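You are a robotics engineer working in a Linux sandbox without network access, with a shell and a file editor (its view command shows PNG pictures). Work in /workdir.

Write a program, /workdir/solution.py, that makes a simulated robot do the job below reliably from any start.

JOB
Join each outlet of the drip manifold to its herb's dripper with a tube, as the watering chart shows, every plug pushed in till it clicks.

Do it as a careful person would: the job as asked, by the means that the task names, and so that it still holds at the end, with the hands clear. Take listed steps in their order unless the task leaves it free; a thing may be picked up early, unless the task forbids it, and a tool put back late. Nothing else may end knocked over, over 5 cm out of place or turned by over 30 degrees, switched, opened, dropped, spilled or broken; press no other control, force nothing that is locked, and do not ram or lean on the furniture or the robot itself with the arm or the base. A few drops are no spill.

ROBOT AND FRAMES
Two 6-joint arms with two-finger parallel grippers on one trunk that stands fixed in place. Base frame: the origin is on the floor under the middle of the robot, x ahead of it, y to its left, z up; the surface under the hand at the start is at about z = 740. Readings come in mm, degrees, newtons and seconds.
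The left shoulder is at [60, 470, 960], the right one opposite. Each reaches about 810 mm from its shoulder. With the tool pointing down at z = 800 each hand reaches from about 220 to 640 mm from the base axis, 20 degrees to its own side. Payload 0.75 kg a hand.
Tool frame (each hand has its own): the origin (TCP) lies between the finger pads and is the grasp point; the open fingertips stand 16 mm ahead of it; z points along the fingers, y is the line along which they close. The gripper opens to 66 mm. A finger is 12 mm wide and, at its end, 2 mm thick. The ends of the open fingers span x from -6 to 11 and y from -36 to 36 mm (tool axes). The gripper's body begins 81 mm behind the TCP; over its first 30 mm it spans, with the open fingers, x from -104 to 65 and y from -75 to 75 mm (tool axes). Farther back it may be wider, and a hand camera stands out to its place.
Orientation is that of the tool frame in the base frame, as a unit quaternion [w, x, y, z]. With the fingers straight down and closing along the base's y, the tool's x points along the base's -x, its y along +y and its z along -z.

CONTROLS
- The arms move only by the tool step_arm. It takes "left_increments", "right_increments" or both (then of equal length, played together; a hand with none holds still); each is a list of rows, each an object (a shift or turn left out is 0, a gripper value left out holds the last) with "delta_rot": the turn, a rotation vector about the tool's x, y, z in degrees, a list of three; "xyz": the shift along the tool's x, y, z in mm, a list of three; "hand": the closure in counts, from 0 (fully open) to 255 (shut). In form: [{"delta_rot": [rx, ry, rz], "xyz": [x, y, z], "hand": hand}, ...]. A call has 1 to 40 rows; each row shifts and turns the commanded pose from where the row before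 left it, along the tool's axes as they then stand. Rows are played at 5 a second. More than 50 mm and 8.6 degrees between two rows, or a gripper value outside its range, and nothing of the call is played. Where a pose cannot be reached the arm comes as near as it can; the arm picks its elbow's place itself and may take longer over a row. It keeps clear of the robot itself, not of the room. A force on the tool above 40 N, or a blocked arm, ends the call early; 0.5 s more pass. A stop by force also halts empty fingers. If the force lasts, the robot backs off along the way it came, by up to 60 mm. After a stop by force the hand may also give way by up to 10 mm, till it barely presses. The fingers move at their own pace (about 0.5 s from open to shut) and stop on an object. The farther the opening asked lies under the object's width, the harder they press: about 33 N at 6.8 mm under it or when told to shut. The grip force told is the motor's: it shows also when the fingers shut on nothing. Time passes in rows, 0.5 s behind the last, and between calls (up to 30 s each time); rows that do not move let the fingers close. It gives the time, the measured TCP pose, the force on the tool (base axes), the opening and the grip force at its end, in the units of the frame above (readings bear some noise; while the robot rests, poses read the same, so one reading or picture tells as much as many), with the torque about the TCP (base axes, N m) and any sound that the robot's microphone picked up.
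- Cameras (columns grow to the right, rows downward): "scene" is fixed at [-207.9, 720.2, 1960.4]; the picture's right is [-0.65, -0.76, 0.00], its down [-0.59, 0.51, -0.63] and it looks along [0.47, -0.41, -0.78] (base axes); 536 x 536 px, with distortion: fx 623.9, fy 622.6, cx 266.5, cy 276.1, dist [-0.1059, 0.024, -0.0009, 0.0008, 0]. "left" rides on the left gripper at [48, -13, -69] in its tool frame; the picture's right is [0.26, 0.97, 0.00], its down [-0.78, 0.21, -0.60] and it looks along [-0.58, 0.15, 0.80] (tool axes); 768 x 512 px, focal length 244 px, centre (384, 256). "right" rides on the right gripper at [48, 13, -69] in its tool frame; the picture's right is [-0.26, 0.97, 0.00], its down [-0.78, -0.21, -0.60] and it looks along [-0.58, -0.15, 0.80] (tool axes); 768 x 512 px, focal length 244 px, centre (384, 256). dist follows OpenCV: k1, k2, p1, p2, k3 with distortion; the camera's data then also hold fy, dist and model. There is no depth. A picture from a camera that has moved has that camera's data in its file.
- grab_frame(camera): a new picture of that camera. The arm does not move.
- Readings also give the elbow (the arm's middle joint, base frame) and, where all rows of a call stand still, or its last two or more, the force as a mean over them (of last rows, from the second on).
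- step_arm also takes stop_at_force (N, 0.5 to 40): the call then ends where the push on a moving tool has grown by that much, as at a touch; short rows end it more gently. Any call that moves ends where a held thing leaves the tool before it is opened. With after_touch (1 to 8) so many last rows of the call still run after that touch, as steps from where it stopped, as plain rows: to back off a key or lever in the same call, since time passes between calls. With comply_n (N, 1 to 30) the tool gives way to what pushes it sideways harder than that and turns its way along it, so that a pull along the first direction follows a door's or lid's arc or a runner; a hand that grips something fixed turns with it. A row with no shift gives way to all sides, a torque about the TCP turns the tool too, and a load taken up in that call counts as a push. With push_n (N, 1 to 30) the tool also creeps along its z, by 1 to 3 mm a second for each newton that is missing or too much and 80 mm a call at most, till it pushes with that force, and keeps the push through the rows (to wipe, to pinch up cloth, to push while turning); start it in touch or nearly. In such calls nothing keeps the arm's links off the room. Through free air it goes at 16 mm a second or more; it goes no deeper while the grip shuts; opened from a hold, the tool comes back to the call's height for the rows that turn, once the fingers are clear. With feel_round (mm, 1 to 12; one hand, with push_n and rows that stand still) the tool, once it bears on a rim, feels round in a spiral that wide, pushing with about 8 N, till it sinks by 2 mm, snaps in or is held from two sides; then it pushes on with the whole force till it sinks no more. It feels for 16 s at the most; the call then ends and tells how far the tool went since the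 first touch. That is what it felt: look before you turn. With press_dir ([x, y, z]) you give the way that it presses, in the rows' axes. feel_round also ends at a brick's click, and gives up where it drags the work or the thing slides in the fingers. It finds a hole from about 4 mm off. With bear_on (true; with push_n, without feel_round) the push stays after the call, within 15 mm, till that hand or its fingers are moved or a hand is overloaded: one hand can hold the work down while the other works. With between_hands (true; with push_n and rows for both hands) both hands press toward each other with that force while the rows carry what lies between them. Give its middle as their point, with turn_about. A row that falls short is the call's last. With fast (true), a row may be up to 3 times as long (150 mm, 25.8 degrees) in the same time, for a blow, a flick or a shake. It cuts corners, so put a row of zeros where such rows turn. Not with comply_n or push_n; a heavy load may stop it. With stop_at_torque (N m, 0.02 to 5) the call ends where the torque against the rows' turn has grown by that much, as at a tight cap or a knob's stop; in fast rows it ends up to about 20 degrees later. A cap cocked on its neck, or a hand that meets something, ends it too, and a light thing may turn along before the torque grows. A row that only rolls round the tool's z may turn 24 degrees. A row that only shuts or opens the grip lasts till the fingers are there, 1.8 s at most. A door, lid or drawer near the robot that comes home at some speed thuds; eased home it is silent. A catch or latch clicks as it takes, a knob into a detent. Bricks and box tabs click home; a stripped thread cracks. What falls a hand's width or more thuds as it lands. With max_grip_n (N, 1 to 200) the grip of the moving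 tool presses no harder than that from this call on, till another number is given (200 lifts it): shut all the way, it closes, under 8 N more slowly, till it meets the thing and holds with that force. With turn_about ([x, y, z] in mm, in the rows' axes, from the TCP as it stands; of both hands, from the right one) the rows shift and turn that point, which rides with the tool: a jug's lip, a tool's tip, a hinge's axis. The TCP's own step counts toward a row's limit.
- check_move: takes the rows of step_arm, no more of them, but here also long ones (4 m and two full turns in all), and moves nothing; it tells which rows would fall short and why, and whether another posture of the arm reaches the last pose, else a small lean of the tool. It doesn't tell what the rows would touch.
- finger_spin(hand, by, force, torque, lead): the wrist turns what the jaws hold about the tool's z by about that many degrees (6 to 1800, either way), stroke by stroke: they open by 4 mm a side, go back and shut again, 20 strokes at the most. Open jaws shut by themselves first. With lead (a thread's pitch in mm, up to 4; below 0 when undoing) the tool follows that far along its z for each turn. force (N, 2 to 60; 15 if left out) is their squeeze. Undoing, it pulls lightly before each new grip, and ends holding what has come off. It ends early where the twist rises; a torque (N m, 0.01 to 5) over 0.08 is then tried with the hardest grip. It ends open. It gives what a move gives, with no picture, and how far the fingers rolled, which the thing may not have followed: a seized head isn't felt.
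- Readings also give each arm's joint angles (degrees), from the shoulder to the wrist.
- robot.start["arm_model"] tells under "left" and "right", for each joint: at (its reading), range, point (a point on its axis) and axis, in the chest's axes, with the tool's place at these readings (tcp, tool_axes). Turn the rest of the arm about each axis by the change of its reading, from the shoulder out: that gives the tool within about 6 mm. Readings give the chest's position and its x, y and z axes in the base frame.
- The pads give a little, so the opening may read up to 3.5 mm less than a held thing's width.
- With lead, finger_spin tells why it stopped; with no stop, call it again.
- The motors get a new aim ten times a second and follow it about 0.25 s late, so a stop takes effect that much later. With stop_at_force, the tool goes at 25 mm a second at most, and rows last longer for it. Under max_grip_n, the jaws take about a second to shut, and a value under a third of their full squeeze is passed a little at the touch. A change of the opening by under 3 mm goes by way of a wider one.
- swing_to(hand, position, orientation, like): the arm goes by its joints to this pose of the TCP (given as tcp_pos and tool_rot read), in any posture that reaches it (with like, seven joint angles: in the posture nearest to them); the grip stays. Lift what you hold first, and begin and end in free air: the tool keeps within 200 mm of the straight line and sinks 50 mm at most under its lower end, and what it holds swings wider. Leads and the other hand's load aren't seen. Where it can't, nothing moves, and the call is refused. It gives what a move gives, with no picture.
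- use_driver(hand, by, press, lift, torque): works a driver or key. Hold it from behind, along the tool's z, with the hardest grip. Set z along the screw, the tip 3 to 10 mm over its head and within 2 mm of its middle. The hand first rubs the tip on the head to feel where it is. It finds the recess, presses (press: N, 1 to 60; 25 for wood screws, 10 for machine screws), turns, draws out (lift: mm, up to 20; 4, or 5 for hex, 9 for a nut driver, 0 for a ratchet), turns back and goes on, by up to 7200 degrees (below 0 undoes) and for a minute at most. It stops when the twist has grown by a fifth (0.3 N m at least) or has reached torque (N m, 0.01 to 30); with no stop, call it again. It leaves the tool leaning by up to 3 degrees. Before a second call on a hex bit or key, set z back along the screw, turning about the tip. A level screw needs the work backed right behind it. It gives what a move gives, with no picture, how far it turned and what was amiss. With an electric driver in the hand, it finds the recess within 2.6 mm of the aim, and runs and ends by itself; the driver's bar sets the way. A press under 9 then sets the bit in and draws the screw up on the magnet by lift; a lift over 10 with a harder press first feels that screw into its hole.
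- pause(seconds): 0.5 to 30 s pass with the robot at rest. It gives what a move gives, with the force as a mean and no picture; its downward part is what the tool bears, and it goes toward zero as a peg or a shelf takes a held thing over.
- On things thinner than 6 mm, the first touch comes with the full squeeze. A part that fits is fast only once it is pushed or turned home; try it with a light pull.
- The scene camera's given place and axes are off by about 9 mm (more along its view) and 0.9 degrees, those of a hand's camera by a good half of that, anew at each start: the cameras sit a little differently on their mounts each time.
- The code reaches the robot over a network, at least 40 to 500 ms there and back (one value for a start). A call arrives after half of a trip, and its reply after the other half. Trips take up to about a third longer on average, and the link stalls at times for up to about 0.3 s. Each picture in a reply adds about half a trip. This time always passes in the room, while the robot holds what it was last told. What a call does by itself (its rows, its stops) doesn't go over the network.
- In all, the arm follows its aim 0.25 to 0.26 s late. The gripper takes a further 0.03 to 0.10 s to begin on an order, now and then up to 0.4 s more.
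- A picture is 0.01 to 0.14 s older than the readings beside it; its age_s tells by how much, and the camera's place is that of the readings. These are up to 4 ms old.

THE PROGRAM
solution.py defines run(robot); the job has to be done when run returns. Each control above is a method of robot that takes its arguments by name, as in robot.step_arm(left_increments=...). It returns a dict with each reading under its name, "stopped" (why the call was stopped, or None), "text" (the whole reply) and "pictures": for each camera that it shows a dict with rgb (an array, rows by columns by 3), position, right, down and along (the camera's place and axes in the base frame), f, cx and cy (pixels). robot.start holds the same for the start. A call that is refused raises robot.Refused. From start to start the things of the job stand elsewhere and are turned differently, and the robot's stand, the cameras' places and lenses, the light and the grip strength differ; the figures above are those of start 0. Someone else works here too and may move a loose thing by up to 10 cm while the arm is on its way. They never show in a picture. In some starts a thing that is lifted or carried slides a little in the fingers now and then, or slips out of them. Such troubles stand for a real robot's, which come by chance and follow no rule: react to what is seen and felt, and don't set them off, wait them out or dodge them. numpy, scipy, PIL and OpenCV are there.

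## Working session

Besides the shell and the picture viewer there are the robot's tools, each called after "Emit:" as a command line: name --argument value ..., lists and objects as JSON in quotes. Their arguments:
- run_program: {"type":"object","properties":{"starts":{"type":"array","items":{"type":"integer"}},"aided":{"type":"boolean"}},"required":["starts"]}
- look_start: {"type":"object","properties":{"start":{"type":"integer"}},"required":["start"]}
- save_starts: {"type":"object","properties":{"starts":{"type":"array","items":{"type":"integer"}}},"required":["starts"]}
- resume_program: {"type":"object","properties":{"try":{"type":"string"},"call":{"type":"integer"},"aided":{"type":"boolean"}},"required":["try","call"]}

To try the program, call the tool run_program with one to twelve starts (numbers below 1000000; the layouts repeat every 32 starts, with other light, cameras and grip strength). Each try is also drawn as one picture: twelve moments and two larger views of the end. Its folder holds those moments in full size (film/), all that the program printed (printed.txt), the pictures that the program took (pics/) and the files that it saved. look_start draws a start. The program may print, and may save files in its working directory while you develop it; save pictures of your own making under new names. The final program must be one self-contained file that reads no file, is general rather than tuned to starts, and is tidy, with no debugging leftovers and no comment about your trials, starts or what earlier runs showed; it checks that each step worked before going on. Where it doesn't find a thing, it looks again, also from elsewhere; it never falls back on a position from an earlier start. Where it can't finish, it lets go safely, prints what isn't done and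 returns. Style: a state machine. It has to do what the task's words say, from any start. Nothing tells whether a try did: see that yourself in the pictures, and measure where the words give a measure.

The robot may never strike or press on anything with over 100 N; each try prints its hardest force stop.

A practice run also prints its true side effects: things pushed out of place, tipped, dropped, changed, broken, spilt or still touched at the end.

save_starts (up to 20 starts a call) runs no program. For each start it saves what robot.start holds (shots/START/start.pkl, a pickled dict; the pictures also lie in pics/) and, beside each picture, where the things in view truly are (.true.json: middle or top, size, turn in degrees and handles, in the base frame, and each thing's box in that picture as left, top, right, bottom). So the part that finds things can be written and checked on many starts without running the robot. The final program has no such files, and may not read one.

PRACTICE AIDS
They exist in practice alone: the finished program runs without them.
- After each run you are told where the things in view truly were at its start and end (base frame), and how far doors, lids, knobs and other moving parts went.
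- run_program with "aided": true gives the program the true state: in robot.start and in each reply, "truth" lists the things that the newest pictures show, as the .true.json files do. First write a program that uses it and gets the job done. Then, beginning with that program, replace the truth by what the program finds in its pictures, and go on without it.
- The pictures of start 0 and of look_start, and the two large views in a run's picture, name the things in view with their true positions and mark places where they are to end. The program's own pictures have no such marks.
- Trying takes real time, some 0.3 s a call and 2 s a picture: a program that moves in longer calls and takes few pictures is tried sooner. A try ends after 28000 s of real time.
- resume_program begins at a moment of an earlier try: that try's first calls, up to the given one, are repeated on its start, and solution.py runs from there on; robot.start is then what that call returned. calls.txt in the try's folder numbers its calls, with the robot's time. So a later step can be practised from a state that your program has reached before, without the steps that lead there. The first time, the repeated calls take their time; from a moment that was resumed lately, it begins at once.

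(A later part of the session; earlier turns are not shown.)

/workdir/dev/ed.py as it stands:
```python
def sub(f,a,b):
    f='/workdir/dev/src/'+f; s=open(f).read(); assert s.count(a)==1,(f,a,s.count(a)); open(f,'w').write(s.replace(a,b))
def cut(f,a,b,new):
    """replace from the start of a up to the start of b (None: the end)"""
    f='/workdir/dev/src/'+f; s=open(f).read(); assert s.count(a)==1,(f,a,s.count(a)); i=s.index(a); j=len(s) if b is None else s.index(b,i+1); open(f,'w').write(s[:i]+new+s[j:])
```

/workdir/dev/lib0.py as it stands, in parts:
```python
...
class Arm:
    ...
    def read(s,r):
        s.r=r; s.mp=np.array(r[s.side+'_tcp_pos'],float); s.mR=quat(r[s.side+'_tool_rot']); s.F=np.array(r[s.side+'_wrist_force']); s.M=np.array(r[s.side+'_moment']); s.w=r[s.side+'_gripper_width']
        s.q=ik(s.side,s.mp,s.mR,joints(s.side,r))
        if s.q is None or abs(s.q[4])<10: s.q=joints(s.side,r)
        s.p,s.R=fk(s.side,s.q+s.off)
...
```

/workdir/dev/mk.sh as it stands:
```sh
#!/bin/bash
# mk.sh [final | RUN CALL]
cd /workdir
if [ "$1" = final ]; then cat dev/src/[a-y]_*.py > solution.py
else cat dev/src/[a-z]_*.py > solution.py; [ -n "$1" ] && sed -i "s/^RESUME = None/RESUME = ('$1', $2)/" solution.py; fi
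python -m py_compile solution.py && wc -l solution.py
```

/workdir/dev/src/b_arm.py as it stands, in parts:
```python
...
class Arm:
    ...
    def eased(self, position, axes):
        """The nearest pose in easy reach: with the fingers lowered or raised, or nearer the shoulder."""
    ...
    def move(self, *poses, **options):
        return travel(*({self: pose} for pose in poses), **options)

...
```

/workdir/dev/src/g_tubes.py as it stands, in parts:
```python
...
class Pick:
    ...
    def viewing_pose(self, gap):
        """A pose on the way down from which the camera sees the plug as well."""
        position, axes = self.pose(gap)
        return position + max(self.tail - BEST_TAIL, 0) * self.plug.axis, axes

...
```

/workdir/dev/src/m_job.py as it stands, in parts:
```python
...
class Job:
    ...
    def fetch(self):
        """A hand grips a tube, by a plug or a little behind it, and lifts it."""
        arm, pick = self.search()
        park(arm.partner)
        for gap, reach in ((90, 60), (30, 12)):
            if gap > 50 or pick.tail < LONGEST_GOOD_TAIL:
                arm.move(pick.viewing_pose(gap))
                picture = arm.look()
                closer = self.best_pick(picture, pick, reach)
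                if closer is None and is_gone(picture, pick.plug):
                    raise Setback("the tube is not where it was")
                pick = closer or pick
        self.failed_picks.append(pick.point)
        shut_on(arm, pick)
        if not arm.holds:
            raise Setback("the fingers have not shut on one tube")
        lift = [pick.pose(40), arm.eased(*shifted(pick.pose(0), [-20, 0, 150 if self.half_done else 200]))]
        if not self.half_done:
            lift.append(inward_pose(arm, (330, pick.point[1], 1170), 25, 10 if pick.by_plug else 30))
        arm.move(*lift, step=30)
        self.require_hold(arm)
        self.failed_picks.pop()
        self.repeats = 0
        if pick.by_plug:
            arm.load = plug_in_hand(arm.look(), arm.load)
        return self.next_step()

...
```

View /workdir/dev/m.png

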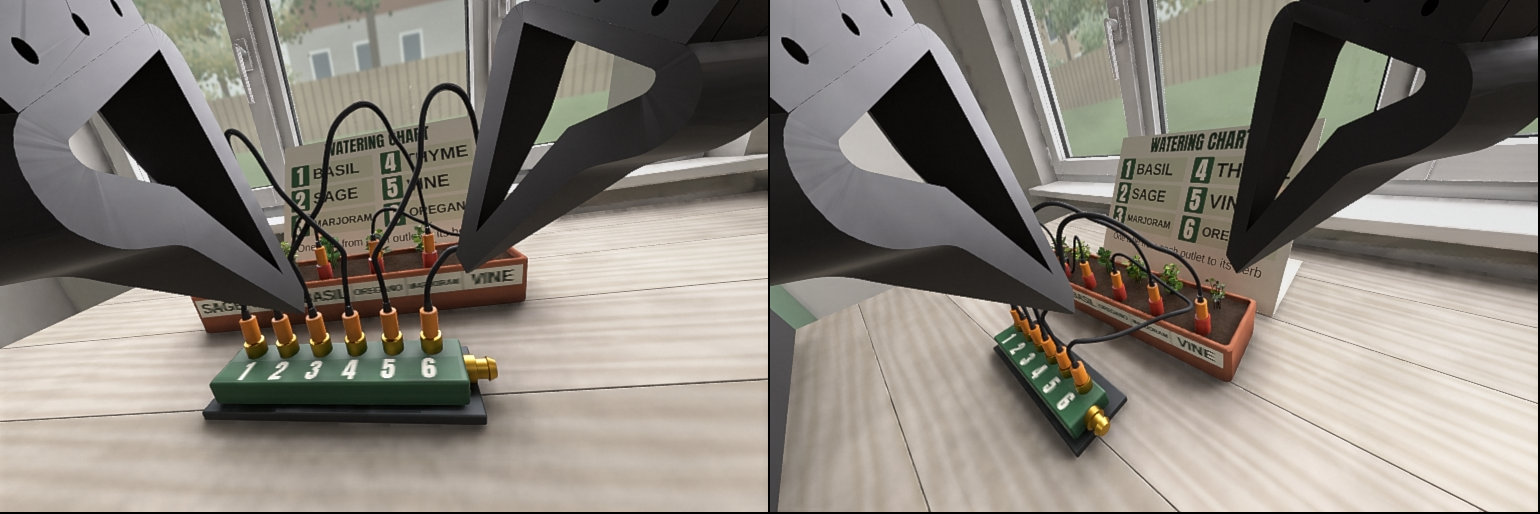

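```bash
cd /workdir/dev; python - <<'EOF'
exec(open('ed.py').read())
sub('m_job.py',"arm.move(pick.viewing_pose(gap))","arm.move(arm.eased(*pick.viewing_pose(gap)))")
EOF
timeout 500 python sim.py 0 3 0 "(0.6,0.3,0.1)" 2>&1 | tail -8; ./mk.sh
```

```text
0 304  fptcici fptSptcici fptSptcici fptciptci fptciptci fptciptci k ['l4/65', 'l56/90', 'l44/90', 'r56/90', 'r56/90', 'r56/90'] OK
1 281  fptcici fptcici fptcici fptciptci fptciptci fptciptci k ['l4/65', 'l4/65', 'l4/75', 'r56/90', 'r56/90', 'r56/90'] OK
2 290  fptcici fptcici fptSptcici fptciptci fptciptci fptciptci k ['l4/65', 'l4/70', 'l56/90', 'r56/90', 'r56/90', 'r56/90'] OK
('obst', 'FETCH') 2 seeds; worst 4 (2, ('right', array([ 432., -122.,  755.])))
('obst', 'INSERT') 3 seeds; worst 0 (0, ('right', array([543.,  24., 878.])))
2049 solution.py
```

Emit:
run_program --starts '[0,1,2,5,13,14,15,16,17,18,19,20]' --aided true

```text
start 0: the program ran to its end; ended at 382 s after 252 calls; force stops 0; side effects: dl tube1 a is still touched; picture: runs/029_start0/film.png
truly, at the start (base frame, mm): drip tube middle [558.0, 322.0, 743.0]; tube plug middle [476.0, 317.0, 747.0], turned -117.0 degrees; tube plug middle [459.0, 283.0, 747.0], turned -117.0 degrees; drip tube middle [441.0, 471.0, 743.0]; tube plug middle [332.0, 452.0, 747.0], turned -57.0 degrees; tube plug middle [352.0, 420.0, 747.0], turned -57.0 degrees; drip tube middle [617.0, 572.0, 743.0]; tube plug middle [512.0, 543.0, 747.0], turned -64.0 degrees; tube plug middle [528.0, 509.0, 747.0], turned -64.0 degrees; drip tube middle [470.0, -190.0, 743.0]; tube plug middle [391.0, -111.0, 747.0], turned -124.0 degrees; tube plug middle [362.0, -163.0, 747.0], turned -116.0 degrees; drip tube middle [465.0, -244.0, 745.0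]; tube plug middle [357.0, -236.0, 747.0], turned -85.0 degrees; tube plug middle [359.0, -277.0, 747.0], turned -80.0 degrees; drip tube middle [426.0, -341.0, 743.0]
truly, at the end (base frame, mm): drip tube middle [555.0, 323.0, 743.0]; tube plug middle [469.0, 319.0, 747.0], turned -117.0 degrees; tube plug middle [460.0, 275.0, 747.0], turned -111.0 degrees; drip tube middle [271.0, 5.0, 1119.0]; tube plug middle [324.0, -63.0, 1189.0], turned 163.0 degrees; tube plug middle [269.0, -26.0, 953.0], turned 120.0 degrees; drip tube middle [617.0, 573.0, 743.0]; tube plug middle [512.0, 543.0, 747.0], turned -64.0 degrees; tube plug middle [529.0, 510.0, 747.0], turned -65.0 degrees; drip tube middle [470.0, -190.0, 743.0]; tube plug middle [391.0, -111.0, 747.0], turned -124.0 degrees; tube plug middle [362.0, -163.0, 747.0], turned -116.0 degrees; drip tube middle [465.0, -244.0, 745.0]; tube plug middle [357.0, -236.0, 747.0], turned -85.0 degrees; tube plug middle [359.0, -277.0, 747.0], turned -80.0 degrees; drip tube middle [426.0, -341.0, 743.0]
[77] INSERT: the plug has not clicked
[80] INSERT: the plug does not get to its dripper as it sits in the right hand
[128] INSERT: the plug has not clicked
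[131] INSERT: the plug does not get to its dripper as it sits in the right hand
[151] TAKE: the hanging plug is not seen
[177] TAKE: the fingers have not shut on the plug
[221] TAKE: the plug does not come between the fingers
[252] TAKE: the hanging plug is not seen
dev stop
[252] Not done: outlet 1 is not joined to its dripper.
[252] Not done: outlet 2 is not joined to its dripper.
[252] Not done: outlet 3 is not joined to its dripper.
[252] Not done: outlet 4 is not joined to its dripper.
[252] Not done: outlet 5 is not joined to its dripper.
[252] Not done: outlet 6 is not joined to its dripper.
taken [] [] calls 252 pics 74 t 382 real 592

start 1: the program ran to its end; ended at 1139 s after 733 calls; force stops 0; side effects: none; picture: runs/029_start1/film.png
truly, at the start (base frame, mm): drip tube middle [489.0, 327.0, 743.0]; tube plug middle [384.0, 302.0, 747.0], turned -71.0 degrees; tube plug middle [397.0, 266.0, 747.0], turned -71.0 degrees; drip tube middle [486.0, 434.0, 743.0]; tube plug middle [380.0, 418.0, 747.0], turned -74.0 degrees; tube plug middle [383.0, 402.0, 747.0], turned -80.0 degrees; drip tube middle [515.0, 513.0, 745.0]; tube plug middle [420.0, 553.0, 749.0], turned 58.0 degrees; tube plug middle [411.0, 538.0, 747.0], turned 82.0 degrees; drip tube middle [595.0, -209.0, 757.0]; tube plug middle [511.0, -197.0, 747.0], turned -114.0 degrees; tube plug middle [496.0, -232.0, 747.0], turned -114.0 degrees; drip tube middle [419.0, -228.0, 743.0]; tube plug middle [345.0, -148.0, 747.0], turned -127.0 degrees; tube plug middle [323.0, -178.0, 747.0], turned -127.0 degrees; drip tube middle [603.0, -337.0, 743.0]
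truly, at the end (base frame, mm): drip tube middle [471.0, 73.0, 887.0]; tube plug middle [459.0, -1.0, 803.0], turned -70.0 degrees; tube plug middle [533.0, 58.0, 830.0], turned -23.0 degrees; drip tube middle [526.0, 80.0, 893.0]; tube plug middle [455.0, 101.0, 800.0], turned -97.0 degrees; tube plug middle [532.0, -13.0, 830.0], turned 39.0 degrees; drip tube middle [501.0, 201.0, 913.0]; tube plug middle [539.0, 274.0, 830.0], turned -140.0 degrees; tube plug middle [455.0, 135.0, 800.0], turned -68.0 degrees; drip tube middle [494.0, -4.0, 900.0]; tube plug middle [457.0, 33.0, 800.0], turned -45.0 degrees; drip tube middle [488.0, 128.0, 914.0]; tube plug middle [457.0, 67.0, 800.0], turned 113.0 degrees; tube plug middle [537.0, 202.0, 831.0], turned 37.0 degrees; drip tube middle [486.0, 177.0, 909.0]; tube plug middle [535.0, 131.0, 830.0], turned -141.0 degrees
[181] INSERT: the plug has not clicked
[184] INSERT: the plug does not get to its dripper as it sits in the right hand
[207] TAKE: the hanging plug is not seen
[320] TAKE: two tubes hang from the hand
[363] TAKE: the hanging plug is not seen
[381] TAKE: the hanging plug is not seen
[408] TAKE: the hanging plug is not seen
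[450] INSERT: the manifold has been moved
taken [0, 1, 2, 3, 4, 5] [0, 1, 2, 3, 4, 5] calls 733 pics 174 t 1139 real 2051

start 2: the program ran to its end; ended at 382 s after 227 calls; force stops 0; side effects: dl tube2 a is still touched; dl tube2 b is still touched; dl tube2 is still touched; picture: runs/029_start2/film.png
truly, at the start (base frame, mm): drip tube middle [536.0, 374.0, 743.0]; tube plug middle [425.0, 378.0, 747.0], turned -59.0 degrees; tube plug middle [444.0, 346.0, 747.0], turned -59.0 degrees; drip tube middle [652.0, 401.0, 743.0]; tube plug middle [550.0, 439.0, 747.0], turned -101.0 degrees; tube plug middle [543.0, 402.0, 747.0], turned -101.0 degrees; drip tube middle [446.0, 426.0, 743.0]; tube plug middle [353.0, 464.0, 747.0], turned -118.0 degrees; tube plug middle [335.0, 431.0, 747.0], turned -118.0 degrees; drip tube middle [473.0, -128.0, 770.0]; tube plug middle [389.0, -70.0, 747.0], turned -104.0 degrees; tube plug middle [378.0, -107.0, 747.0], turned -105.0 degrees; drip tube middle [579.0, -223.0, 743.0]; tube plug middle [478.0, -262.0, 747.0], turned -59.0 degrees; tube plug middle [497.0, -294.0, 747.0], turned -59.0 degrees; drip tube middle [410.0, -360.0, 743.0]
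truly, at the end (base frame, mm): drip tube middle [536.0, 374.0, 743.0]; tube plug middle [425.0, 378.0, 747.0], turned -59.0 degrees; tube plug middle [444.0, 346.0, 747.0], turned -59.0 degrees; drip tube middle [652.0, 401.0, 743.0]; tube plug middle [550.0, 439.0, 747.0], turned -101.0 degrees; tube plug middle [543.0, 402.0, 747.0], turned -101.0 degrees; drip tube middle [351.0, -26.0, 1076.0]; tube plug middle [333.0, 65.0, 1179.0], turned 173.0 degrees; tube plug middle [337.0, -56.0, 894.0], turned 27.0 degrees; drip tube middle [473.0, -129.0, 770.0]; tube plug middle [389.0, -70.0, 747.0], turned -104.0 degrees; tube plug middle [378.0, -108.0, 747.0], turned -105.0 degrees; drip tube middle [579.0, -223.0, 743.0]; tube plug middle [478.0, -262.0, 747.0], turned -59.0 degrees; tube plug middle [497.0, -294.0, 747.0], turned -59.0 degrees; drip tube middle [410.0, -360.0, 743.0]
[80] INSERT: the plug has not clicked
[83] INSERT: the plug does not get to its dripper as it sits in the right hand
[127] INSERT: the plug has not clicked
[148] INSERT: the plug has not clicked
[151] INSERT: the plug does not get to its dripper as it sits in the right hand
[201] INSERT: the plug has not clicked
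[204] INSERT: the plug does not get to its dripper as it sits in the right hand
[227] TAKE: the hanging plug is not seen
dev stop
[227] Not done: outlet 1 is not joined to its dripper.
[227] Not done: outlet 2 is not joined to its dripper.
[227] Not done: outlet 3 is not joined to its dripper.
[227] Not done: outlet 4 is not joined to its dripper.
[227] Not done: outlet 5 is not joined to its dripper.
[227] Not done: outlet 6 is not joined to its dripper.
taken [] [] calls 227 pics 52 t 382 real 610

start 5: the program ran to its end; ended at 203 s after 158 calls; force stops 0; side effects: dl tube0 a is still touched; dl tube0 b is still touched; dl tube2 is still touched; picture: runs/029_start5/film.png
truly, at the start (base frame, mm): drip tube middle [425.0, 462.0, 743.0]; tube plug middle [318.0, 450.0, 747.0], turned -73.0 degrees; tube plug middle [324.0, 416.0, 747.0], turned -73.0 degrees; drip tube middle [520.0, 505.0, 745.0]; tube plug middle [407.0, 495.0, 747.0], turned -75.0 degrees; tube plug middle [435.0, 434.0, 748.0], turned -63.0 degrees; drip tube middle [403.0, 539.0, 743.0]; tube plug middle [294.0, 547.0, 747.0], turned -84.0 degrees; tube plug middle [298.0, 509.0, 747.0], turned -84.0 degrees; drip tube middle [468.0, -73.0, 748.0]; tube plug middle [402.0, -23.0, 747.0], turned -61.0 degrees; tube plug middle [420.0, -56.0, 747.0], turned -61.0 degrees; drip tube middle [520.0, -169.0, 743.0]; tube plug middle [411.0, -165.0, 747.0], turned -82.0 degrees; tube plug middle [416.0, -202.0, 747.0], turned -82.0 degrees; drip tube middle [458.0, -273.0, 743.0]
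truly, at the end (base frame, mm): drip tube middle [484.0, 83.0, 1058.0]; tube plug middle [385.0, 149.0, 1079.0], turned -137.0 degrees; tube plug middle [472.0, 66.0, 911.0], turned -3.0 degrees; drip tube middle [520.0, 504.0, 743.0]; tube plug middle [408.0, 494.0, 747.0], turned -75.0 degrees; tube plug middle [436.0, 429.0, 747.0], turned -59.0 degrees; drip tube middle [436.0, 27.0, 974.0]; tube plug middle [454.0, 43.0, 873.0], turned 169.0 degrees; tube plug middle [415.0, 65.0, 870.0], turned 178.0 degrees; drip tube middle [467.0, -74.0, 748.0]; tube plug middle [402.0, -23.0, 747.0], turned -61.0 degrees; tube plug middle [420.0, -56.0, 747.0], turned -61.0 degrees; drip tube middle [520.0, -169.0, 743.0]; tube plug middle [411.0, -165.0, 747.0], turned -82.0 degrees; tube plug middle [417.0, -204.0, 747.0], turned -81.0 degrees; drip tube middle [458.0, -273.0, 743.0]
[87] INSERT: the plug has not clicked
[90] INSERT: the plug does not get to its dripper as it sits in the right hand
[93] SWAP: a move was stopped: stopped in row 11 (right hand): the arm was blocked; the commanded pose is now the measured one
[95] SWAP: a move was stopped: stopped in row 7 (right hand): the arm was blocked; the commanded pose is now the measured one
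[127] TAKE: the hanging plug is not seen
[150] INSERT: the dripper is not where it was
[155] INSERT: the dripper is not where it was
[158] INSERT: the plug does not get to its dripper as it sits in the right hand
dev stop
[158] Not done: outlet 1 is not joined to its dripper.
[158] Not done: outlet 2 is not joined to its dripper.
[158] Not done: outlet 3 is not joined to its dripper.
[158] Not done: outlet 4 is not joined to its dripper.
[158] Not done: outlet 5 is not joined to its dripper.
[158] Not done: outlet 6 is not joined to its dripper.
taken [] [] calls 158 pics 46 t 203 real 369

start 13: the program ran to its end; ended at 197 s after 157 calls; force stops 0; side effects: dl tube1 a is still touched; dl tube1 b is still touched; picture: runs/029_start13/film.png
truly, at the start (base frame, mm): drip tube middle [549.0, 307.0, 743.0]; tube plug middle [462.0, 342.0, 747.0], turned -128.0 degrees; tube plug middle [438.0, 312.0, 747.0], turned -128.0 degrees; drip tube middle [453.0, 365.0, 743.0]; tube plug middle [358.0, 398.0, 747.0], turned -118.0 degrees; tube plug middle [341.0, 365.0, 747.0], turned -118.0 degrees; drip tube middle [440.0, 554.0, 743.0]; tube plug middle [331.0, 540.0, 747.0], turned -73.0 degrees; tube plug middle [343.0, 504.0, 747.0], turned -73.0 degrees; drip tube middle [466.0, -202.0, 743.0]; tube plug middle [357.0, -195.0, 747.0], turned -84.0 degrees; tube plug middle [361.0, -233.0, 747.0], turned -84.0 degrees; drip tube middle [602.0, -283.0, 743.0]; tube plug middle [497.0, -253.0, 747.0], turned -96.0 degrees; tube plug middle [494.0, -291.0, 747.0], turned -96.0 degrees; drip tube middle [476.0, -346.0, 743.0]
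truly, at the end (base frame, mm): drip tube middle [549.0, 307.0, 743.0]; tube plug middle [462.0, 342.0, 747.0], turned -128.0 degrees; tube plug middle [438.0, 312.0, 747.0], turned -128.0 degrees; drip tube middle [504.0, 25.0, 1027.0]; tube plug middle [405.0, 29.0, 1084.0], turned -145.0 degrees; tube plug middle [527.0, 16.0, 866.0], turned 18.0 degrees; drip tube middle [440.0, 554.0, 743.0]; tube plug middle [331.0, 540.0, 747.0], turned -73.0 degrees; tube plug middle [343.0, 504.0, 747.0], turned -73.0 degrees; drip tube middle [466.0, -219.0, 743.0]; tube plug middle [357.0, -196.0, 747.0], turned -92.0 degrees; tube plug middle [359.0, -233.0, 747.0], turned -92.0 degrees; drip tube middle [602.0, -283.0, 743.0]; tube plug middle [497.0, -253.0, 747.0], turned -96.0 degrees; tube plug middle [494.0, -291.0, 747.0], turned -96.0 degrees; drip tube middle [476.0, -346.0, 743.0]
[84] INSERT: the plug has not clicked
[87] INSERT: the plug does not get to its dripper as it sits in the right hand
[112] INSERT: the dripper is not where it was
[117] INSERT: the dripper is not where it was
[122] INSERT: the dripper is not where it was
[127] INSERT: the dripper is not where it was
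[152] INSERT: the dripper is not where it was
[157] INSERT: the dripper is not where it was
dev stop
[157] Not done: outlet 1 is not joined to its dripper.
[157] Not done: outlet 2 is not joined to its dripper.
[157] Not done: outlet 3 is not joined to its dripper.
[157] Not done: outlet 4 is not joined to its dripper.
[157] Not done: outlet 5 is not joined to its dripper.
[157] Not done: outlet 6 is not joined to its dripper.
taken [] [] calls 157 pics 52 t 197 real 332

start 14: the program ran to its end; ended at 913 s after 649 calls; force stops 0; side effects: none; picture: runs/029_start14/film.png
truly, at the start (base frame, mm): drip tube middle [574.0, 339.0, 743.0]; tube plug middle [465.0, 339.0, 747.0], turned -80.0 degrees; tube plug middle [472.0, 302.0, 747.0], turned -80.0 degrees; drip tube middle [495.0, 449.0, 743.0]; tube plug middle [391.0, 417.0, 747.0], turned -62.0 degrees; tube plug middle [408.0, 383.0, 747.0], turned -62.0 degrees; drip tube middle [698.0, 576.0, 743.0]; tube plug middle [601.0, 527.0, 747.0], turned -54.0 degrees; tube plug middle [623.0, 497.0, 747.0], turned -54.0 degrees; drip tube middle [490.0, -145.0, 743.0]; tube plug middle [391.0, -94.0, 747.0], turned -94.0 degrees; tube plug middle [389.0, -132.0, 747.0], turned -94.0 degrees; drip tube middle [526.0, -286.0, 743.0]; tube plug middle [423.0, -250.0, 747.0], turned -99.0 degrees; tube plug middle [417.0, -288.0, 747.0], turned -99.0 degrees; drip tube middle [575.0, -388.0, 743.0]
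truly, at the end (base frame, mm): drip tube middle [551.0, 60.0, 899.0]; tube plug middle [470.0, 88.0, 800.0], turned -99.0 degrees; tube plug middle [568.0, -30.0, 830.0], turned -36.0 degrees; drip tube middle [518.0, -13.0, 914.0]; tube plug middle [566.0, 41.0, 830.0], turned 129.0 degrees; tube plug middle [466.0, -14.0, 800.0], turned -101.0 degrees; drip tube middle [551.0, -6.0, 893.0]; tube plug middle [467.0, 20.0, 800.0], turned -92.0 degrees; tube plug middle [570.0, -102.0, 830.0], turned -37.0 degrees; drip tube middle [509.0, 106.0, 913.0]; tube plug middle [562.0, 185.0, 830.0], turned -139.0 degrees; tube plug middle [469.0, 54.0, 800.0], turned -105.0 degrees; drip tube middle [509.0, 163.0, 908.0]; tube plug middle [563.0, 114.0, 830.0], turned -139.0 degrees; tube plug middle [473.0, 156.0, 800.0], turned -107.0 degrees; drip tube middle [508.0, 184.0, 914.0]
[172] INSERT: the plug has not clicked
[175] INSERT: the plug does not get to its dripper as it sits in the right hand
[420] INSERT: the plug has not clicked
taken [0, 1, 2, 3, 4, 5] [0, 1, 2, 3, 4, 5] calls 649 pics 134 t 913 real 1728

start 15: the program ran to its end; ended at 832 s after 532 calls; force stops 0; side effects: dl tube4 b is still touched; dl tube4 is still touched; picture: runs/029_start15/film.png
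truly, at the start (base frame, mm): drip tube middle [490.0, 323.0, 743.0]; tube plug middle [420.0, 289.0, 747.0], turned -98.0 degrees; tube plug middle [415.0, 252.0, 747.0], turned -98.0 degrees; drip tube middle [650.0, 480.0, 743.0]; tube plug middle [542.0, 466.0, 747.0], turned -73.0 degrees; tube plug middle [553.0, 430.0, 747.0], turned -73.0 degrees; drip tube middle [439.0, 542.0, 743.0]; tube plug middle [330.0, 552.0, 747.0], turned -85.0 degrees; tube plug middle [333.0, 515.0, 747.0], turned -85.0 degrees; drip tube middle [614.0, -199.0, 743.0]; tube plug middle [516.0, -187.0, 747.0], turned -86.0 degrees; tube plug middle [518.0, -225.0, 747.0], turned -87.0 degrees; drip tube middle [412.0, -247.0, 743.0]; tube plug middle [303.0, -249.0, 747.0], turned -79.0 degrees; tube plug middle [311.0, -286.0, 747.0], turned -79.0 degrees; drip tube middle [384.0, -328.0, 743.0]
truly, at the end (base frame, mm): drip tube middle [474.0, 17.0, 884.0]; tube plug middle [404.0, 36.0, 800.0], turned -86.0 degrees; tube plug middle [498.0, -71.0, 830.0], turned 156.0 degrees; drip tube middle [471.0, 75.0, 912.0]; tube plug middle [411.0, 104.0, 800.0], turned -102.0 degrees; tube plug middle [500.0, 1.0, 830.0], turned -22.0 degrees; drip tube middle [456.0, 9.0, 912.0]; tube plug middle [501.0, 72.0, 830.0], turned 131.0 degrees; tube plug middle [399.0, 3.0, 800.0], turned -106.0 degrees; drip tube middle [614.0, -199.0, 743.0]; tube plug middle [516.0, -187.0, 747.0], turned -86.0 degrees; tube plug middle [518.0, -225.0, 747.0], turned -87.0 degrees; drip tube middle [476.0, 154.0, 1045.0]; tube plug middle [396.0, 122.0, 1092.0], turned 34.0 degrees; tube plug middle [513.0, 146.0, 865.0], turned 43.0 degrees; drip tube middle [384.0, -328.0, 743.0]
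[102] INSERT: the plug has not clicked
[223] TAKE: the hanging plug is not seen
[239] TAKE: the hanging plug is not seen
[285] TAKE: the hanging plug is not seen
[307] TAKE: the hanging plug is not seen
[328] TAKE: the hanging plug is not seen
[353] INSERT: the plug does not get to its dripper as it sits in the right hand
[459] INSERT: the plug has not clicked
[462] INSERT: the plug does not get to its dripper as it sits in the left hand
[487] INSERT: the dripper is not where it was
[492] INSERT: the dripper is not where it was
[497] INSERT: the dripper is not where it was
[502] INSERT: the dripper is not where it was
[527] INSERT: the dripper is not where it was
[532] INSERT: the dripper is not where it was
dev stop
[532] Not done: outlet 1 is not joined to its dripper.
[532] Not done: outlet 2 is not joined to its dripper.
[532] Not done: outlet 4 is not joined to its dripper.
taken [2, 4, 5] [3, 4, 5] calls 532 pics 144 t 832 real 1485

start 16: the program ran to its end; ended at 510 s after 362 calls; force stops 0; side effects: dl tube1 a is still touched; dl tube1 b is still touched; picture: runs/029_start16/film.png
truly, at the start (base frame, mm): drip tube middle [590.0, 347.0, 743.0]; tube plug middle [482.0, 363.0, 747.0], turned -89.0 degrees; tube plug middle [483.0, 325.0, 747.0], turned -89.0 degrees; drip tube middle [462.0, 473.0, 745.0]; tube plug middle [364.0, 426.0, 747.0], turned -55.0 degrees; tube plug middle [381.0, 402.0, 747.0], turned -58.0 degrees; drip tube middle [442.0, 537.0, 749.0]; tube plug middle [341.0, 565.0, 748.0], turned 67.0 degrees; tube plug middle [335.0, 529.0, 747.0], turned 100.0 degrees; drip tube middle [460.0, -186.0, 743.0]; tube plug middle [353.0, -158.0, 747.0], turned -87.0 degrees; tube plug middle [355.0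, -196.0, 747.0], turned -87.0 degrees; drip tube middle [466.0, -267.0, 743.0]; tube plug middle [357.0, -259.0, 747.0], turned -84.0 degrees; tube plug middle [361.0, -297.0, 747.0], turned -84.0 degrees; drip tube middle [543.0, -426.0, 743.0]
truly, at the end (base frame, mm): drip tube middle [458.0, -13.0, 908.0]; tube plug middle [413.0, 68.0, 800.0], turned -94.0 degrees; tube plug middle [459.0, -120.0, 834.0], turned -33.0 degrees; drip tube middle [498.0, -85.0, 1027.0]; tube plug middle [404.0, -39.0, 1070.0], turned -149.0 degrees; tube plug middle [502.0, -133.0, 868.0], turned 28.0 degrees; drip tube middle [412.0, -17.0, 914.0]; tube plug middle [463.0, -49.0, 833.0], turned 147.0 degrees; tube plug middle [399.0, -33.0, 800.0], turned -156.0 degrees; drip tube middle [424.0, -244.0, 744.0]; tube plug middle [319.0, -205.0, 747.0], turned -99.0 degrees; tube plug middle [325.0, -221.0, 747.0], turned -104.0 degrees; drip tube middle [463.0, -300.0, 743.0]; tube plug middle [359.0, -262.0, 747.0], turned -103.0 degrees; tube plug middle [357.0, -297.0, 747.0], turned -101.0 degrees; drip tube middle [543.0, -426.0, 743.0]
[85] INSERT: the plug has not clicked
[89] INSERT: the plug does not get to its outlet as it sits in the left hand
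[138] INSERT: the plug has not clicked
[291] INSERT: the dripper is not where it was
[296] INSERT: the dripper is not where it was
[301] INSERT: the dripper is not where it was
[306] INSERT: the dripper is not where it was
[329] TAKE: the hanging plug is not seen
[352] INSERT: the dripper is not where it was
[357] INSERT: the dripper is not where it was
[362] INSERT: the dripper is not where it was
dev stop
[362] Not done: outlet 1 is not joined to its dripper.
[362] Not done: outlet 2 is not joined to its dripper.
[362] Not done: outlet 4 is not joined to its dripper.
[362] Not done: outlet 5 is not joined to its dripper.
taken [2, 5] [3, 4] calls 362 pics 95 t 509 real 814

start 17: the program ran to its end; ended at 256 s after 151 calls; force stops 0; side effects: dl tube2 a is still touched; picture: runs/029_start17/film.png
truly, at the start (base frame, mm): drip tube middle [466.0, 291.0, 743.0]; tube plug middle [359.0, 312.0, 747.0], turned -91.0 degrees; tube plug middle [359.0, 274.0, 747.0], turned -91.0 degrees; drip tube middle [497.0, 411.0, 743.0]; tube plug middle [410.0, 478.0, 747.0], turned -118.0 degrees; tube plug middle [392.0, 444.0, 747.0], turned -118.0 degrees; drip tube middle [483.0, 581.0, 743.0]; tube plug middle [382.0, 620.0, 747.0], turned -101.0 degrees; tube plug middle [374.0, 583.0, 747.0], turned -101.0 degrees; drip tube middle [551.0, -129.0, 743.0]; tube plug middle [444.0, -129.0, 747.0], turned -77.0 degrees; tube plug middle [447.0, -166.0, 747.0], turned -82.0 degrees; drip tube middle [452.0, -133.0, 745.0]; tube plug middle [346.0, -111.0, 747.0], turned -91.0 degrees; tube plug middle [344.0, -156.0, 747.0], turned -87.0 degrees; drip tube middle [450.0, -350.0, 743.0]
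truly, at the end (base frame, mm): drip tube middle [425.0, 378.0, 748.0]; tube plug middle [390.0, 485.0, 750.0], turned -158.0 degrees; tube plug middle [535.0, 403.0, 748.0], turned 97.0 degrees; drip tube middle [498.0, 412.0, 743.0]; tube plug middle [414.0, 482.0, 747.0], turned -121.0 degrees; tube plug middle [393.0, 444.0, 747.0], turned -118.0 degrees; drip tube middle [360.0, 36.0, 1058.0]; tube plug middle [292.0, 103.0, 1162.0], turned -137.0 degrees; tube plug middle [322.0, 13.0, 887.0], turned -11.0 degrees; drip tube middle [551.0, -129.0, 743.0]; tube plug middle [444.0, -129.0, 747.0], turned -77.0 degrees; tube plug middle [447.0, -166.0, 747.0], turned -82.0 degrees; drip tube middle [452.0, -133.0, 745.0]; tube plug middle [346.0, -111.0, 747.0], turned -91.0 degrees; tube plug middle [344.0, -156.0, 747.0], turned -87.0 degrees; drip tube middle [450.0, -350.0, 743.0]
[51] TAKE: the right hand does not get at the hanging plug
[62] TAKE: the right hand does not get at the hanging plug
[73] TAKE: the right hand does not get at the hanging plug
[84] TAKE: the right hand does not get at the hanging plug
[118] TAKE: the right hand does not get at the hanging plug
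[129] TAKE: the right hand does not get at the hanging plug
[140] TAKE: the right hand does not get at the hanging plug
[151] TAKE: the right hand does not get at the hanging plug
dev stop
[151] Not done: outlet 1 is not joined to its dripper.
[151] Not done: outlet 2 is not joined to its dripper.
[151] Not done: outlet 3 is not joined to its dripper.
[151] Not done: outlet 4 is not joined to its dripper.
[151] Not done: outlet 5 is not joined to its dripper.
[151] Not done: outlet 6 is not joined to its dripper.
taken [] [] calls 151 pics 46 t 255 real 313

start 18: the program ran to its end; ended at 382 s after 279 calls; force stops 0; side effects: dl tube1 a is still touched; dl tube1 b is still touched; dl tube1 b does not stay where it was left; picture: runs/029_start18/film.png
truly, at the start (base frame, mm): drip tube middle [394.0, 248.0, 743.0]; tube plug middle [316.0, 324.0, 747.0], turned -124.0 degrees; drip tube middle [498.0, 407.0, 743.0]; tube plug middle [389.0, 406.0, 747.0], turned -79.0 degrees; tube plug middle [396.0, 369.0, 747.0], turned -79.0 degrees; drip tube middle [401.0, 446.0, 743.0]; tube plug middle [292.0, 447.0, 747.0], turned -80.0 degrees; tube plug middle [299.0, 410.0, 747.0], turned -81.0 degrees; drip tube middle [419.0, -82.0, 743.0]; tube plug middle [314.0, -116.0, 747.0], turned -53.0 degrees; tube plug middle [336.0, -146.0, 747.0], turned -53.0 degrees; drip tube middle [470.0, -333.0, 743.0]; tube plug middle [379.0, -272.0, 747.0], turned -114.0 degrees; tube plug middle [364.0, -307.0, 747.0], turned -114.0 degrees; drip tube middle [391.0, -379.0, 743.0]; tube plug middle [296.0, -326.0, 747.0], turned -109.0 degrees
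truly, at the end (base frame, mm): drip tube middle [454.0, 3.0, 917.0]; tube plug middle [420.0, -13.0, 800.0], turned -81.0 degrees; tube plug middle [509.0, 8.0, 830.0], turned -23.0 degrees; drip tube middle [567.0, -98.0, 1031.0]; tube plug middle [487.0, -47.0, 1075.0], turned -129.0 degrees; tube plug middle [548.0, -105.0, 871.0], turned -10.0 degrees; drip tube middle [459.0, 11.0, 909.0]; tube plug middle [516.0, -63.0, 830.0], turned 129.0 degrees; tube plug middle [408.0, 88.0, 800.0], turned -89.0 degrees; drip tube middle [411.0, -88.0, 743.0]; tube plug middle [307.0, -118.0, 747.0], turned -52.0 degrees; tube plug middle [324.0, -150.0, 747.0], turned -54.0 degrees; drip tube middle [470.0, -333.0, 743.0]; tube plug middle [379.0, -272.0, 747.0], turned -114.0 degrees; tube plug middle [364.0, -307.0, 747.0], turned -114.0 degrees; drip tube middle [391.0, -379.0, 743.0]
[134] TAKE: the plug does not come between the fingers
[222] INSERT: the dripper is not where it was
[227] INSERT: the dripper is not where it was
[232] INSERT: the dripper is not where it was
[237] INSERT: the dripper is not where it was
[264] INSERT: the dripper is not where it was
[269] INSERT: the dripper is not where it was
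[274] INSERT: the dripper is not where it was
[279] INSERT: the dripper is not where it was
dev stop
[279] Not done: outlet 1 is not joined to its dripper.
[279] Not done: outlet 2 is not joined to its dripper.
[279] Not done: outlet 4 is not joined to its dripper.
[279] Not done: outlet 5 is not joined to its dripper.
taken [2, 5] [3, 4] calls 279 pics 83 t 382 real 609

start 19: the program ran to its end; ended at 388 s after 245 calls; force stops 0; side effects: dl tube0 a is still touched; dl tube0 b is still touched; dl tube0 is still touched; picture: runs/029_start19/film.png
truly, at the start (base frame, mm): drip tube middle [465.0, 358.0, 743.0]; tube plug middle [358.0, 376.0, 747.0], turned -89.0 degrees; tube plug middle [358.0, 338.0, 747.0], turned -89.0 degrees; drip tube middle [589.0, 396.0, 743.0]; tube plug middle [495.0, 452.0, 747.0], turned -111.0 degrees; tube plug middle [482.0, 417.0, 747.0], turned -111.0 degrees; drip tube middle [488.0, 485.0, 743.0]; tube plug middle [396.0, 541.0, 747.0], turned -114.0 degrees; tube plug middle [381.0, 507.0, 747.0], turned -114.0 degrees; drip tube middle [488.0, -165.0, 743.0]; tube plug middle [406.0, -91.0, 747.0], turned -115.0 degrees; tube plug middle [390.0, -125.0, 747.0], turned -115.0 degrees; drip tube middle [452.0, -308.0, 743.0]; tube plug middle [381.0, -226.0, 747.0], turned -129.0 degrees; tube plug middle [357.0, -256.0, 747.0], turned -129.0 degrees; drip tube middle [466.0, -411.0, 743.0]
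truly, at the end (base frame, mm): drip tube middle [330.0, -34.0, 1098.0]; tube plug middle [324.0, 62.0, 1180.0], turned -175.0 degrees; tube plug middle [315.0, -32.0, 928.0], turned -50.0 degrees; drip tube middle [589.0, 396.0, 743.0]; tube plug middle [495.0, 452.0, 747.0], turned -111.0 degrees; tube plug middle [482.0, 417.0, 747.0], turned -111.0 degrees; drip tube middle [488.0, 485.0, 743.0]; tube plug middle [396.0, 541.0, 747.0], turned -114.0 degrees; tube plug middle [381.0, 507.0, 747.0], turned -114.0 degrees; drip tube middle [458.0, -198.0, 743.0]; tube plug middle [388.0, -111.0, 747.0], turned -132.0 degrees; tube plug middle [384.0, -126.0, 747.0], turned -134.0 degrees; drip tube middle [452.0, -308.0, 743.0]; tube plug middle [381.0, -226.0, 747.0], turned -129.0 degrees; tube plug middle [357.0, -256.0, 747.0], turned -129.0 degrees; drip tube middle [466.0, -411.0, 743.0]
[81] INSERT: a move was stopped: stopped in row 6 (right hand): the held thing left the tool; the commanded pose is now the measured one
[123] INSERT: the plug has not clicked
[126] INSERT: the plug does not get to its dripper as it sits in the right hand
[172] INSERT: the plug has not clicked
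[175] INSERT: the plug does not get to its dripper as it sits in the right hand
[219] INSERT: the plug has not clicked
[222] INSERT: the plug does not get to its dripper as it sits in the right hand
[245] TAKE: the hanging plug is not seen
dev stop
[245] Not done: outlet 1 is not joined to its dripper.
[245] Not done: outlet 2 is not joined to its dripper.
[245] Not done: outlet 3 is not joined to its dripper.
[245] Not done: outlet 4 is not joined to its dripper.
[245] Not done: outlet 5 is not joined to its dripper.
[245] Not done: outlet 6 is not joined to its dripper.
taken [] [] calls 245 pics 59 t 388 real 649

start 20: the program ran to its end; ended at 1033 s after 663 calls; force stops 0; side effects: dl tube1 a is still touched; picture: runs/029_start20/film.png
truly, at the start (base frame, mm): drip tube middle [406.0, 358.0, 747.0]; tube plug middle [305.0, 398.0, 747.0], turned -101.0 degrees; tube plug middle [298.0, 361.0, 747.0], turned -101.0 degrees; drip tube middle [506.0, 432.0, 743.0]; tube plug middle [399.0, 412.0, 747.0], turned -69.0 degrees; tube plug middle [412.0, 376.0, 747.0], turned -69.0 degrees; drip tube middle [535.0, 514.0, 743.0]; tube plug middle [435.0, 558.0, 747.0], turned -104.0 degrees; tube plug middle [426.0, 521.0, 747.0], turned -104.0 degrees; drip tube middle [505.0, -103.0, 787.0]; tube plug middle [416.0, -104.0, 747.0], turned -80.0 degrees; tube plug middle [423.0, -141.0, 747.0], turned -80.0 degrees; drip tube middle [537.0, -247.0, 743.0]; tube plug middle [428.0, -245.0, 747.0], turned -81.0 degrees; tube plug middle [434.0, -283.0, 747.0], turned -81.0 degrees; drip tube middle [538.0, -341.0, 743.0]
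truly, at the end (base frame, mm): drip tube middle [482.0, 44.0, 916.0]; tube plug middle [436.0, 17.0, 800.0], turned -83.0 degrees; tube plug middle [540.0, 48.0, 830.0], turned -46.0 degrees; drip tube middle [457.0, 143.0, 938.0]; tube plug middle [412.0, 60.0, 875.0], turned 152.0 degrees; tube plug middle [539.0, 192.0, 830.0], turned 78.0 degrees; drip tube middle [466.0, 37.0, 905.0]; tube plug middle [541.0, -23.0, 830.0], turned 126.0 degrees; tube plug middle [416.0, 116.0, 800.0], turned -78.0 degrees; drip tube middle [373.0, -243.0, 760.0]; tube plug middle [295.0, -196.0, 751.0], turned 56.0 degrees; drip tube middle [474.0, -18.0, 905.0]; tube plug middle [542.0, -96.0, 830.0], turned -31.0 degrees; tube plug middle [429.0, 50.0, 800.0], turned 122.0 degrees; drip tube middle [451.0, 243.0, 827.0]; tube plug middle [403.0, 186.0, 804.0], turned 85.0 degrees
[223] INSERT: the plug has not clicked
[226] INSERT: the plug does not get to its dripper as it sits in the right hand
[229] SWAP: a move was stopped: stopped in row 11 (left hand): the held thing left the tool; the commanded pose is now the measured one
[245] TAKE: the hanging plug is not seen
[450] TAKE: the hanging plug is not seen
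[463] TAKE: no hanging plug is found
[476] TAKE: no hanging plug is found
[489] TAKE: no hanging plug is found
[535] TAKE: the hanging plug is not seen
[558] TAKE: the hanging plug is not seen
[601] INSERT: the plug has not clicked
[644] heard pop
[663] INSERT: the manifold has been moved
dev stop
[663] Not done: outlet 2 is not joined to its dripper.
[663] Not done: outlet 4 is not joined to its dripper.
taken [0, 2, 4, 5] [1, 2, 3, 4, 5] calls 663 pics 169 t 1032 real 2045
```

```bash
cd /workdir/runs; for s in 0 2 14; do echo "--- $s"; grep -E "set_stem_on|PUSH|socket_top|not clicked" 029_start$s/out.txt | cut -c1-170 | head -42; done
```

```text
--- 0
    socket_top [549.2  36.  819. ] moved [ 1.2  2.4 -0. ]
    set_stem_on False [ 1.   0.3 -0.7] clicked False
    set_stem_on False [-1.6 -0.6 -0.4] clicked False
    set_stem_on False [ 4.8 -0.6  0.8] clicked False
    PUSH r d 15 ---- before [ 4.8 -0.6  0.8] after [10.8  3.  -7.8] [ 4.7 -0.1  6.4] 56 az 62
    PUSH r d 16 ---- before [10.8  3.  -7.8] after [10.7  3.1 -8.1] [ 4.7 -0.1  6.4] 56 az 61
    PUSH r d 24 ---- before [10.7  3.1 -8.1] after [10.4  3.7 -7.8] [ 4.7 -0.1  6.4] 56 az 61
!! INSERT: the plug has not clicked
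    socket_top [548.9  36.  819. ] moved [ 1.   2.4 -0. ]
    set_stem_on False [1.8 0.2 0.1] clicked False
    set_stem_on False [-2.1 -0.6 -0.8] clicked False
    set_stem_on False [ 5.3 -1.4  0.6] clicked False
    PUSH r d 15 ---- before [ 5.3 -1.4  0.6] after [ 9.7 -2.3 -6.1] [ 6.7 -0.1  8.8] 57 az 61
    PUSH r d 16 ---- before [ 9.7 -2.3 -6.1] after [ 9.8 -1.6 -7.6] [ 6.7 -0.1  8.8] 57 az 61
    PUSH r d 24 ---- before [ 9.8 -1.6 -7.6] after [ 8.9 -0.9 -7.5] [ 6.7 -0.1  8.8] 57 az 60
!! INSERT: the plug has not clicked
--- 2
    socket_top [526.3  46.2 818.9] moved [ 0.6 -0.7 -0.1]
    set_stem_on False [ 0.2  1.  -2.3] clicked False
    set_stem_on False [-2.6  1.2 -0.9] clicked False
    set_stem_on False [ 3.5  1.4 -0.3] clicked False
    PUSH r d 15 ---- before [ 3.5  1.4 -0.3] after [ 12.5   0.3 -11.7] [ 5.9 -0.4  5.1] 50 az 59
    PUSH r d 16 ---- before [ 12.5   0.3 -11.7] after [ 13.    0.3 -11.6] [ 5.9 -0.4  5.1] 50 az 58
    PUSH r d 24 ---- before [ 13.    0.3 -11.6] after [ 12.3   0.1 -12.3] [ 5.9 -0.4  5.1] 50 az 58
!! INSERT: the plug has not clicked
    socket_top [526.3  46.  819. ] moved [ 0.6 -0.8  0. ]
    set_stem_on False [ 0.9  2.1 -1.4] clicked False
    set_stem_on False [-1.9  1.2 -1. ] clicked False
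    set_stem_on False [ 4.7  1.7 -1. ] clicked False
    PUSH r d 15 ---- before [ 4.7  1.7 -1. ] after [ 14.7   5.8 -12.2] [ 5.2 -0.5  5.9] 57 az 65
    PUSH r d 16 ---- before [ 14.7   5.8 -12.2] after [ 14.8   6.6 -12.4] [ 5.2 -0.5  5.9] 57 az 64
    PUSH r d 24 ---- before [ 14.8   6.6 -12.4] after [ 14.    7.7 -12.4] [ 5.2 -0.5  5.9] 57 az 64
!! INSERT: the plug has not clicked
    socket_top [526.7  46.2 818.8] moved [ 1.  -0.6 -0.2]
    set_stem_on False [ 1.2  0.9 -1.2] clicked False
    set_stem_on False [-1.7  0.4 -1.2] clicked False
    set_stem_on False [ 3.1  0.1 -1.2] clicked False
    PUSH r d 15 ---- before [ 3.1  0.1 -1.2] after [ 10.3  -3.1 -10.6] [ 3.8 -0.4  5. ] 56 az 59
    PUSH r d 16 ---- before [ 10.3  -3.1 -10.6] after [ 10.1  -2.7 -11.1] [ 3.8 -0.4  5. ] 56 az 58
    PUSH r d 24 ---- before [ 10.1  -2.7 -11.1] after [  9.5  -2.3 -11. ] [ 3.8 -0.4  5. ] 56 az 59
!! INSERT: the plug has not clicked
    socket_top [525.2  44.8 819.1] moved [-0.5 -2.1  0.1]
    set_stem_on False [ 0.5  2.  -0.9] clicked False
    set_stem_on False [-1.8  1.7 -1.5] clicked False
    set_stem_on False [ 3.   1.5 -0.5] clicked False
    PUSH r d 15 ---- before [ 3.   1.5 -0.5] after [ 11.    1.8 -12.9] [ 6.6 -0.3  6. ] 56 az 57
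    PUSH r d 16 ---- before [ 11.    1.8 -12.9] after [ 11.2   2.3 -13.2] [ 6.6 -0.3  6. ] 56 az 57
    PUSH r d 24 ---- before [ 11.2   2.3 -13.2] after [ 11.1   3.3 -12.7] [ 6.6 -0.3  6. ] 56 az 57
!! INSERT: the plug has not clicked
--- 14
    socket_top [569.  43. 819.] moved [ 0.7 -0.1  0. ]
    set_stem_on False [ 1.4  0.2 -0.9] clicked False
    set_stem_on False [-2.4 -0.9 -1.6] clicked False
    set_stem_on False [ 3.8 -1.4 -1. ] clicked False
    PUSH r d 15 snap before [ 3.8 -1.4 -1. ] after [  3.1  -1.5 -10.8] [ 3.5 -0.2 10.2] 54 az 62
    socket_top [469.8 -13.2 788.7] moved [-0.1  0.8 -0.3]
    set_stem_on False [ 0.4 -0.  -2.2] clicked False
    set_stem_on False [-3. -0. -1.] clicked False
    set_stem_on False [ 3.8 -0.1 -1.1] clicked False
    PUSH l o 15 ---- before [ 3.8 -0.1 -1.1] after [ 6.4 -0.  -6.6] [ 8.8 -0.1 14.3] 64 az -3
    PUSH l o 16 ---- before [ 6.4 -0.  -6.6] after [ 7.  -0.  -6.9] [ 8.8 -0.1 14.3] 64 az -4
    PUSH l o 24 snap before [ 7.  -0.  -6.9] after [ 6.7 -0.2 -9.9] [ 8.8 -0.1 14.3] 64 az -5
    socket_top [571.3 -29.2 819. ] moved [ 0.7 -0.4 -0. ]
    set_stem_on False [ 0.8 -0.9 -1.1] clicked False
    set_stem_on False [-1.7 -0.3 -1.4] clicked False
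    set_stem_on False [ 2.6  1.8 -0.8] clicked False
    PUSH r d 15 ---- before [ 2.6  1.8 -0.8] after [ 9.3  7.5 -9.2] [ 6.6 -0.2  8.1] 54 az 62
    PUSH r d 16 ---- before [ 9.3  7.5 -9.2] after [  7.4  13.8 -19.7] [ 6.6 -0.2  8.1] 54 az 62
    PUSH r d 24 ---- before [  7.4  13.8 -19.7] after [  7.9  13.4 -19.9] [ 6.6 -0.2  8.1] 54 az 62
!! INSERT: the plug has not clicked
    socket_top [571.1 -29.4 819.1] moved [ 0.5 -0.6  0.1]
    set_stem_on False [-0.3  1.1 -1.1] clicked False
    set_stem_on False [-1.  -0.1 -1.3] clicked False
    set_stem_on False [ 3.1  0.  -0.4] clicked False
    PUSH r d 15 snap before [ 3.1  0.  -0.4] after [  0.2  -0.7 -10.1] [ 7.2 -0.2  7. ] 52 az 62
    socket_top [476.7  88.6 788.8] moved [-0.4  0.8 -0.2]
    set_stem_on True [ 0.6  0.6 -2.7] clicked False
    PUSH l o 16 snap before [ 0.6  0.6 -2.7] after [ 1.4  0.4 -9.9] [ 8.3  0.3 14.2] 72 az -4
    socket_top [ 573.3 -101.7  819. ] moved [ 0.3 -0.9 -0. ]
    set_stem_on False [ 0.5  1.3 -1.2] clicked False
    set_stem_on False [-3.  -0.8 -1.2] clicked False
    set_stem_on False [ 3.6  0.5 -0.7] clicked False
    PUSH r d 15 snap before [ 3.6  0.5 -0.7] after [  1.8  -0.9 -10.7] [ 8.2 -0.   5.9] 51 az 62
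    socket_top [472.4  20.7 788.8] moved [ 0.1  0.8 -0.2]
    set_stem_on False [ 2.1 -0.3 -1.8] clicked False
    set_stem_on False [-1.   0.4 -1.3] clicked False
    set_stem_on False [ 3.1 -3.3 -0.3] clicked False
    PUSH l o 15 ---- before [ 3.1 -3.3 -0.3] after [ 0.4 -0.4 -8.1] [6.3 0.6 5.3] 48 az -4
    PUSH l o 16 snap before [ 0.4 -0.4 -8.1] after [  3.2  -0.2 -10.1] [6.3 0.6 5.3] 48 az -5
    socket_top [566.1 116.1 819. ] moved [0.2 1.1 0. ]
    set_stem_on False [ 2.1 -1.1 -1.2] clicked False
    set_stem_on False [-0.5 -0.1 -0.9] clicked False
```

```bash
cd /workdir/runs; awk '/^== CARRY call 5/,/^== SWAP/' 029_start0/out.txt | cut -c1-260 | head -70
```

```text
== CARRY call 57 outlet 5 real 110
58 t=86 l23 [ 442   91 1065] F=[ 6 -6  2] w=12.6 r23 [523  -3 902] F=[1 1 2] w=12.6
== INSERT call 58 outlet 5 real 118
59 PIC 23 right (436, 90, 1050, 42) (519, 3, 888, 2)
    plug_in_hand [ 4.8 -0.   6.5] pitch 57 q=0.56 exp [ 4.7 -0.   7.1] pitch 57 q=0.64
60 t=87 r3 [541  27 878] F=[-5 -4  3] w=12.6
61 PIC 24 right (436, 90, 1050, 42) (538, 33, 864, 2)
    plug_in_hand [ 4.7 -0.1  6.4] pitch 56 q=0.67 exp [ 4.8 -0.   6.5] pitch 57 q=0.56
    socket_top [549.2  36.  819. ] moved [ 1.2  2.4 -0. ]
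62 t=89 r4 [550  37 864] F=[-4 -3  2] w=12.6
63 t=90 r2 [549  37 862] F=[0 0 0] w=12.6
64 t=92 r1 [548  37 854] F=[-4 -4  2] w=12.6
65 t=93 r3 [549  38 851] F=[-7 -8  6] w=12.6
    set_stem_on False [ 1.   0.3 -0.7] clicked False
66 t=95 r5 [546  36 859] F=[ 5  4 -3] w=12.6
67 t=96 r1 [548  34 859] F=[ 5  5 -3] w=12.6
68 t=97 r4 [547  35 858] F=[1 1 2] w=12.6
69 t=98 r2 [549  35 852] F=[-4 -4  4] w=12.6
    set_stem_on False [-1.6 -0.6 -0.4] clicked False
70 t=100 r6 [549  37 859] F=[ 2  1 -3] w=12.6
71 t=102 r3 [551  40 864] F=[-4 -2  3] w=12.6
72 t=103 r2 [550  40 856] F=[-4 -4  1] w=12.6
73 t=105 r5 [552  41 853] F=[0 0 3] w=12.6
    set_stem_on False [ 4.8 -0.6  0.8] clicked False
74 t=111 r8 [551  46 844] F=[-1  1  1] w=12.6 the right tool went since the first touch: [-1.2, 5.5, -8.7] stopped in row 8 (right hand): it sank and bears again, or is held from two sides; the commanded pose is now the measured one
    PUSH r d 15 ---- before [ 4.8 -0.6  0.8] after [10.8  3.  -7.8] [ 4.7 -0.1  6.4] 56 az 62
75 t=114 r8 [550  44 842] F=[ 5  5 11] w=12.6
    PUSH r d 16 ---- before [10.8  3.  -7.8] after [10.7  3.1 -8.1] [ 4.7 -0.1  6.4] 56 az 61
76 t=116 r8 [548  42 842] F=[ 9 10 18] w=12.6
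    PUSH r d 24 ---- before [10.7  3.1 -8.1] after [10.4  3.7 -7.8] [ 4.7 -0.1  6.4] 56 az 61
77 t=118 r7 [535  36 842] F=[-1  0  9] w=12.6
!! INSERT: the plug has not clicked
== RECOVER call 77 outlet 5 real 172
78 t=120
== CARRY call 78 outlet 5 real 174
79 t=122 l6 [ 418   42 1087] F=[-4  6 -4] w=12.6 r6 [494 -63 896] F=[ 5  3 -2] w=12.6
== INSERT call 79 outlet 5 real 177
80 PIC 25 right (412, 41, 1072, 42) (489, -59, 883, 31)
    plug_in_hand [ 4.  -0.3  6.5] pitch 20 q=0.58 exp [ 4.7 -0.1  6.4] pitch 56 q=0.00
!! INSERT: the plug does not get to its dripper as it sits in the right hand
== RECOVER call 80 outlet 5 real 179
81 t=124
== SWAP call 81 outlet 5 real 181
```

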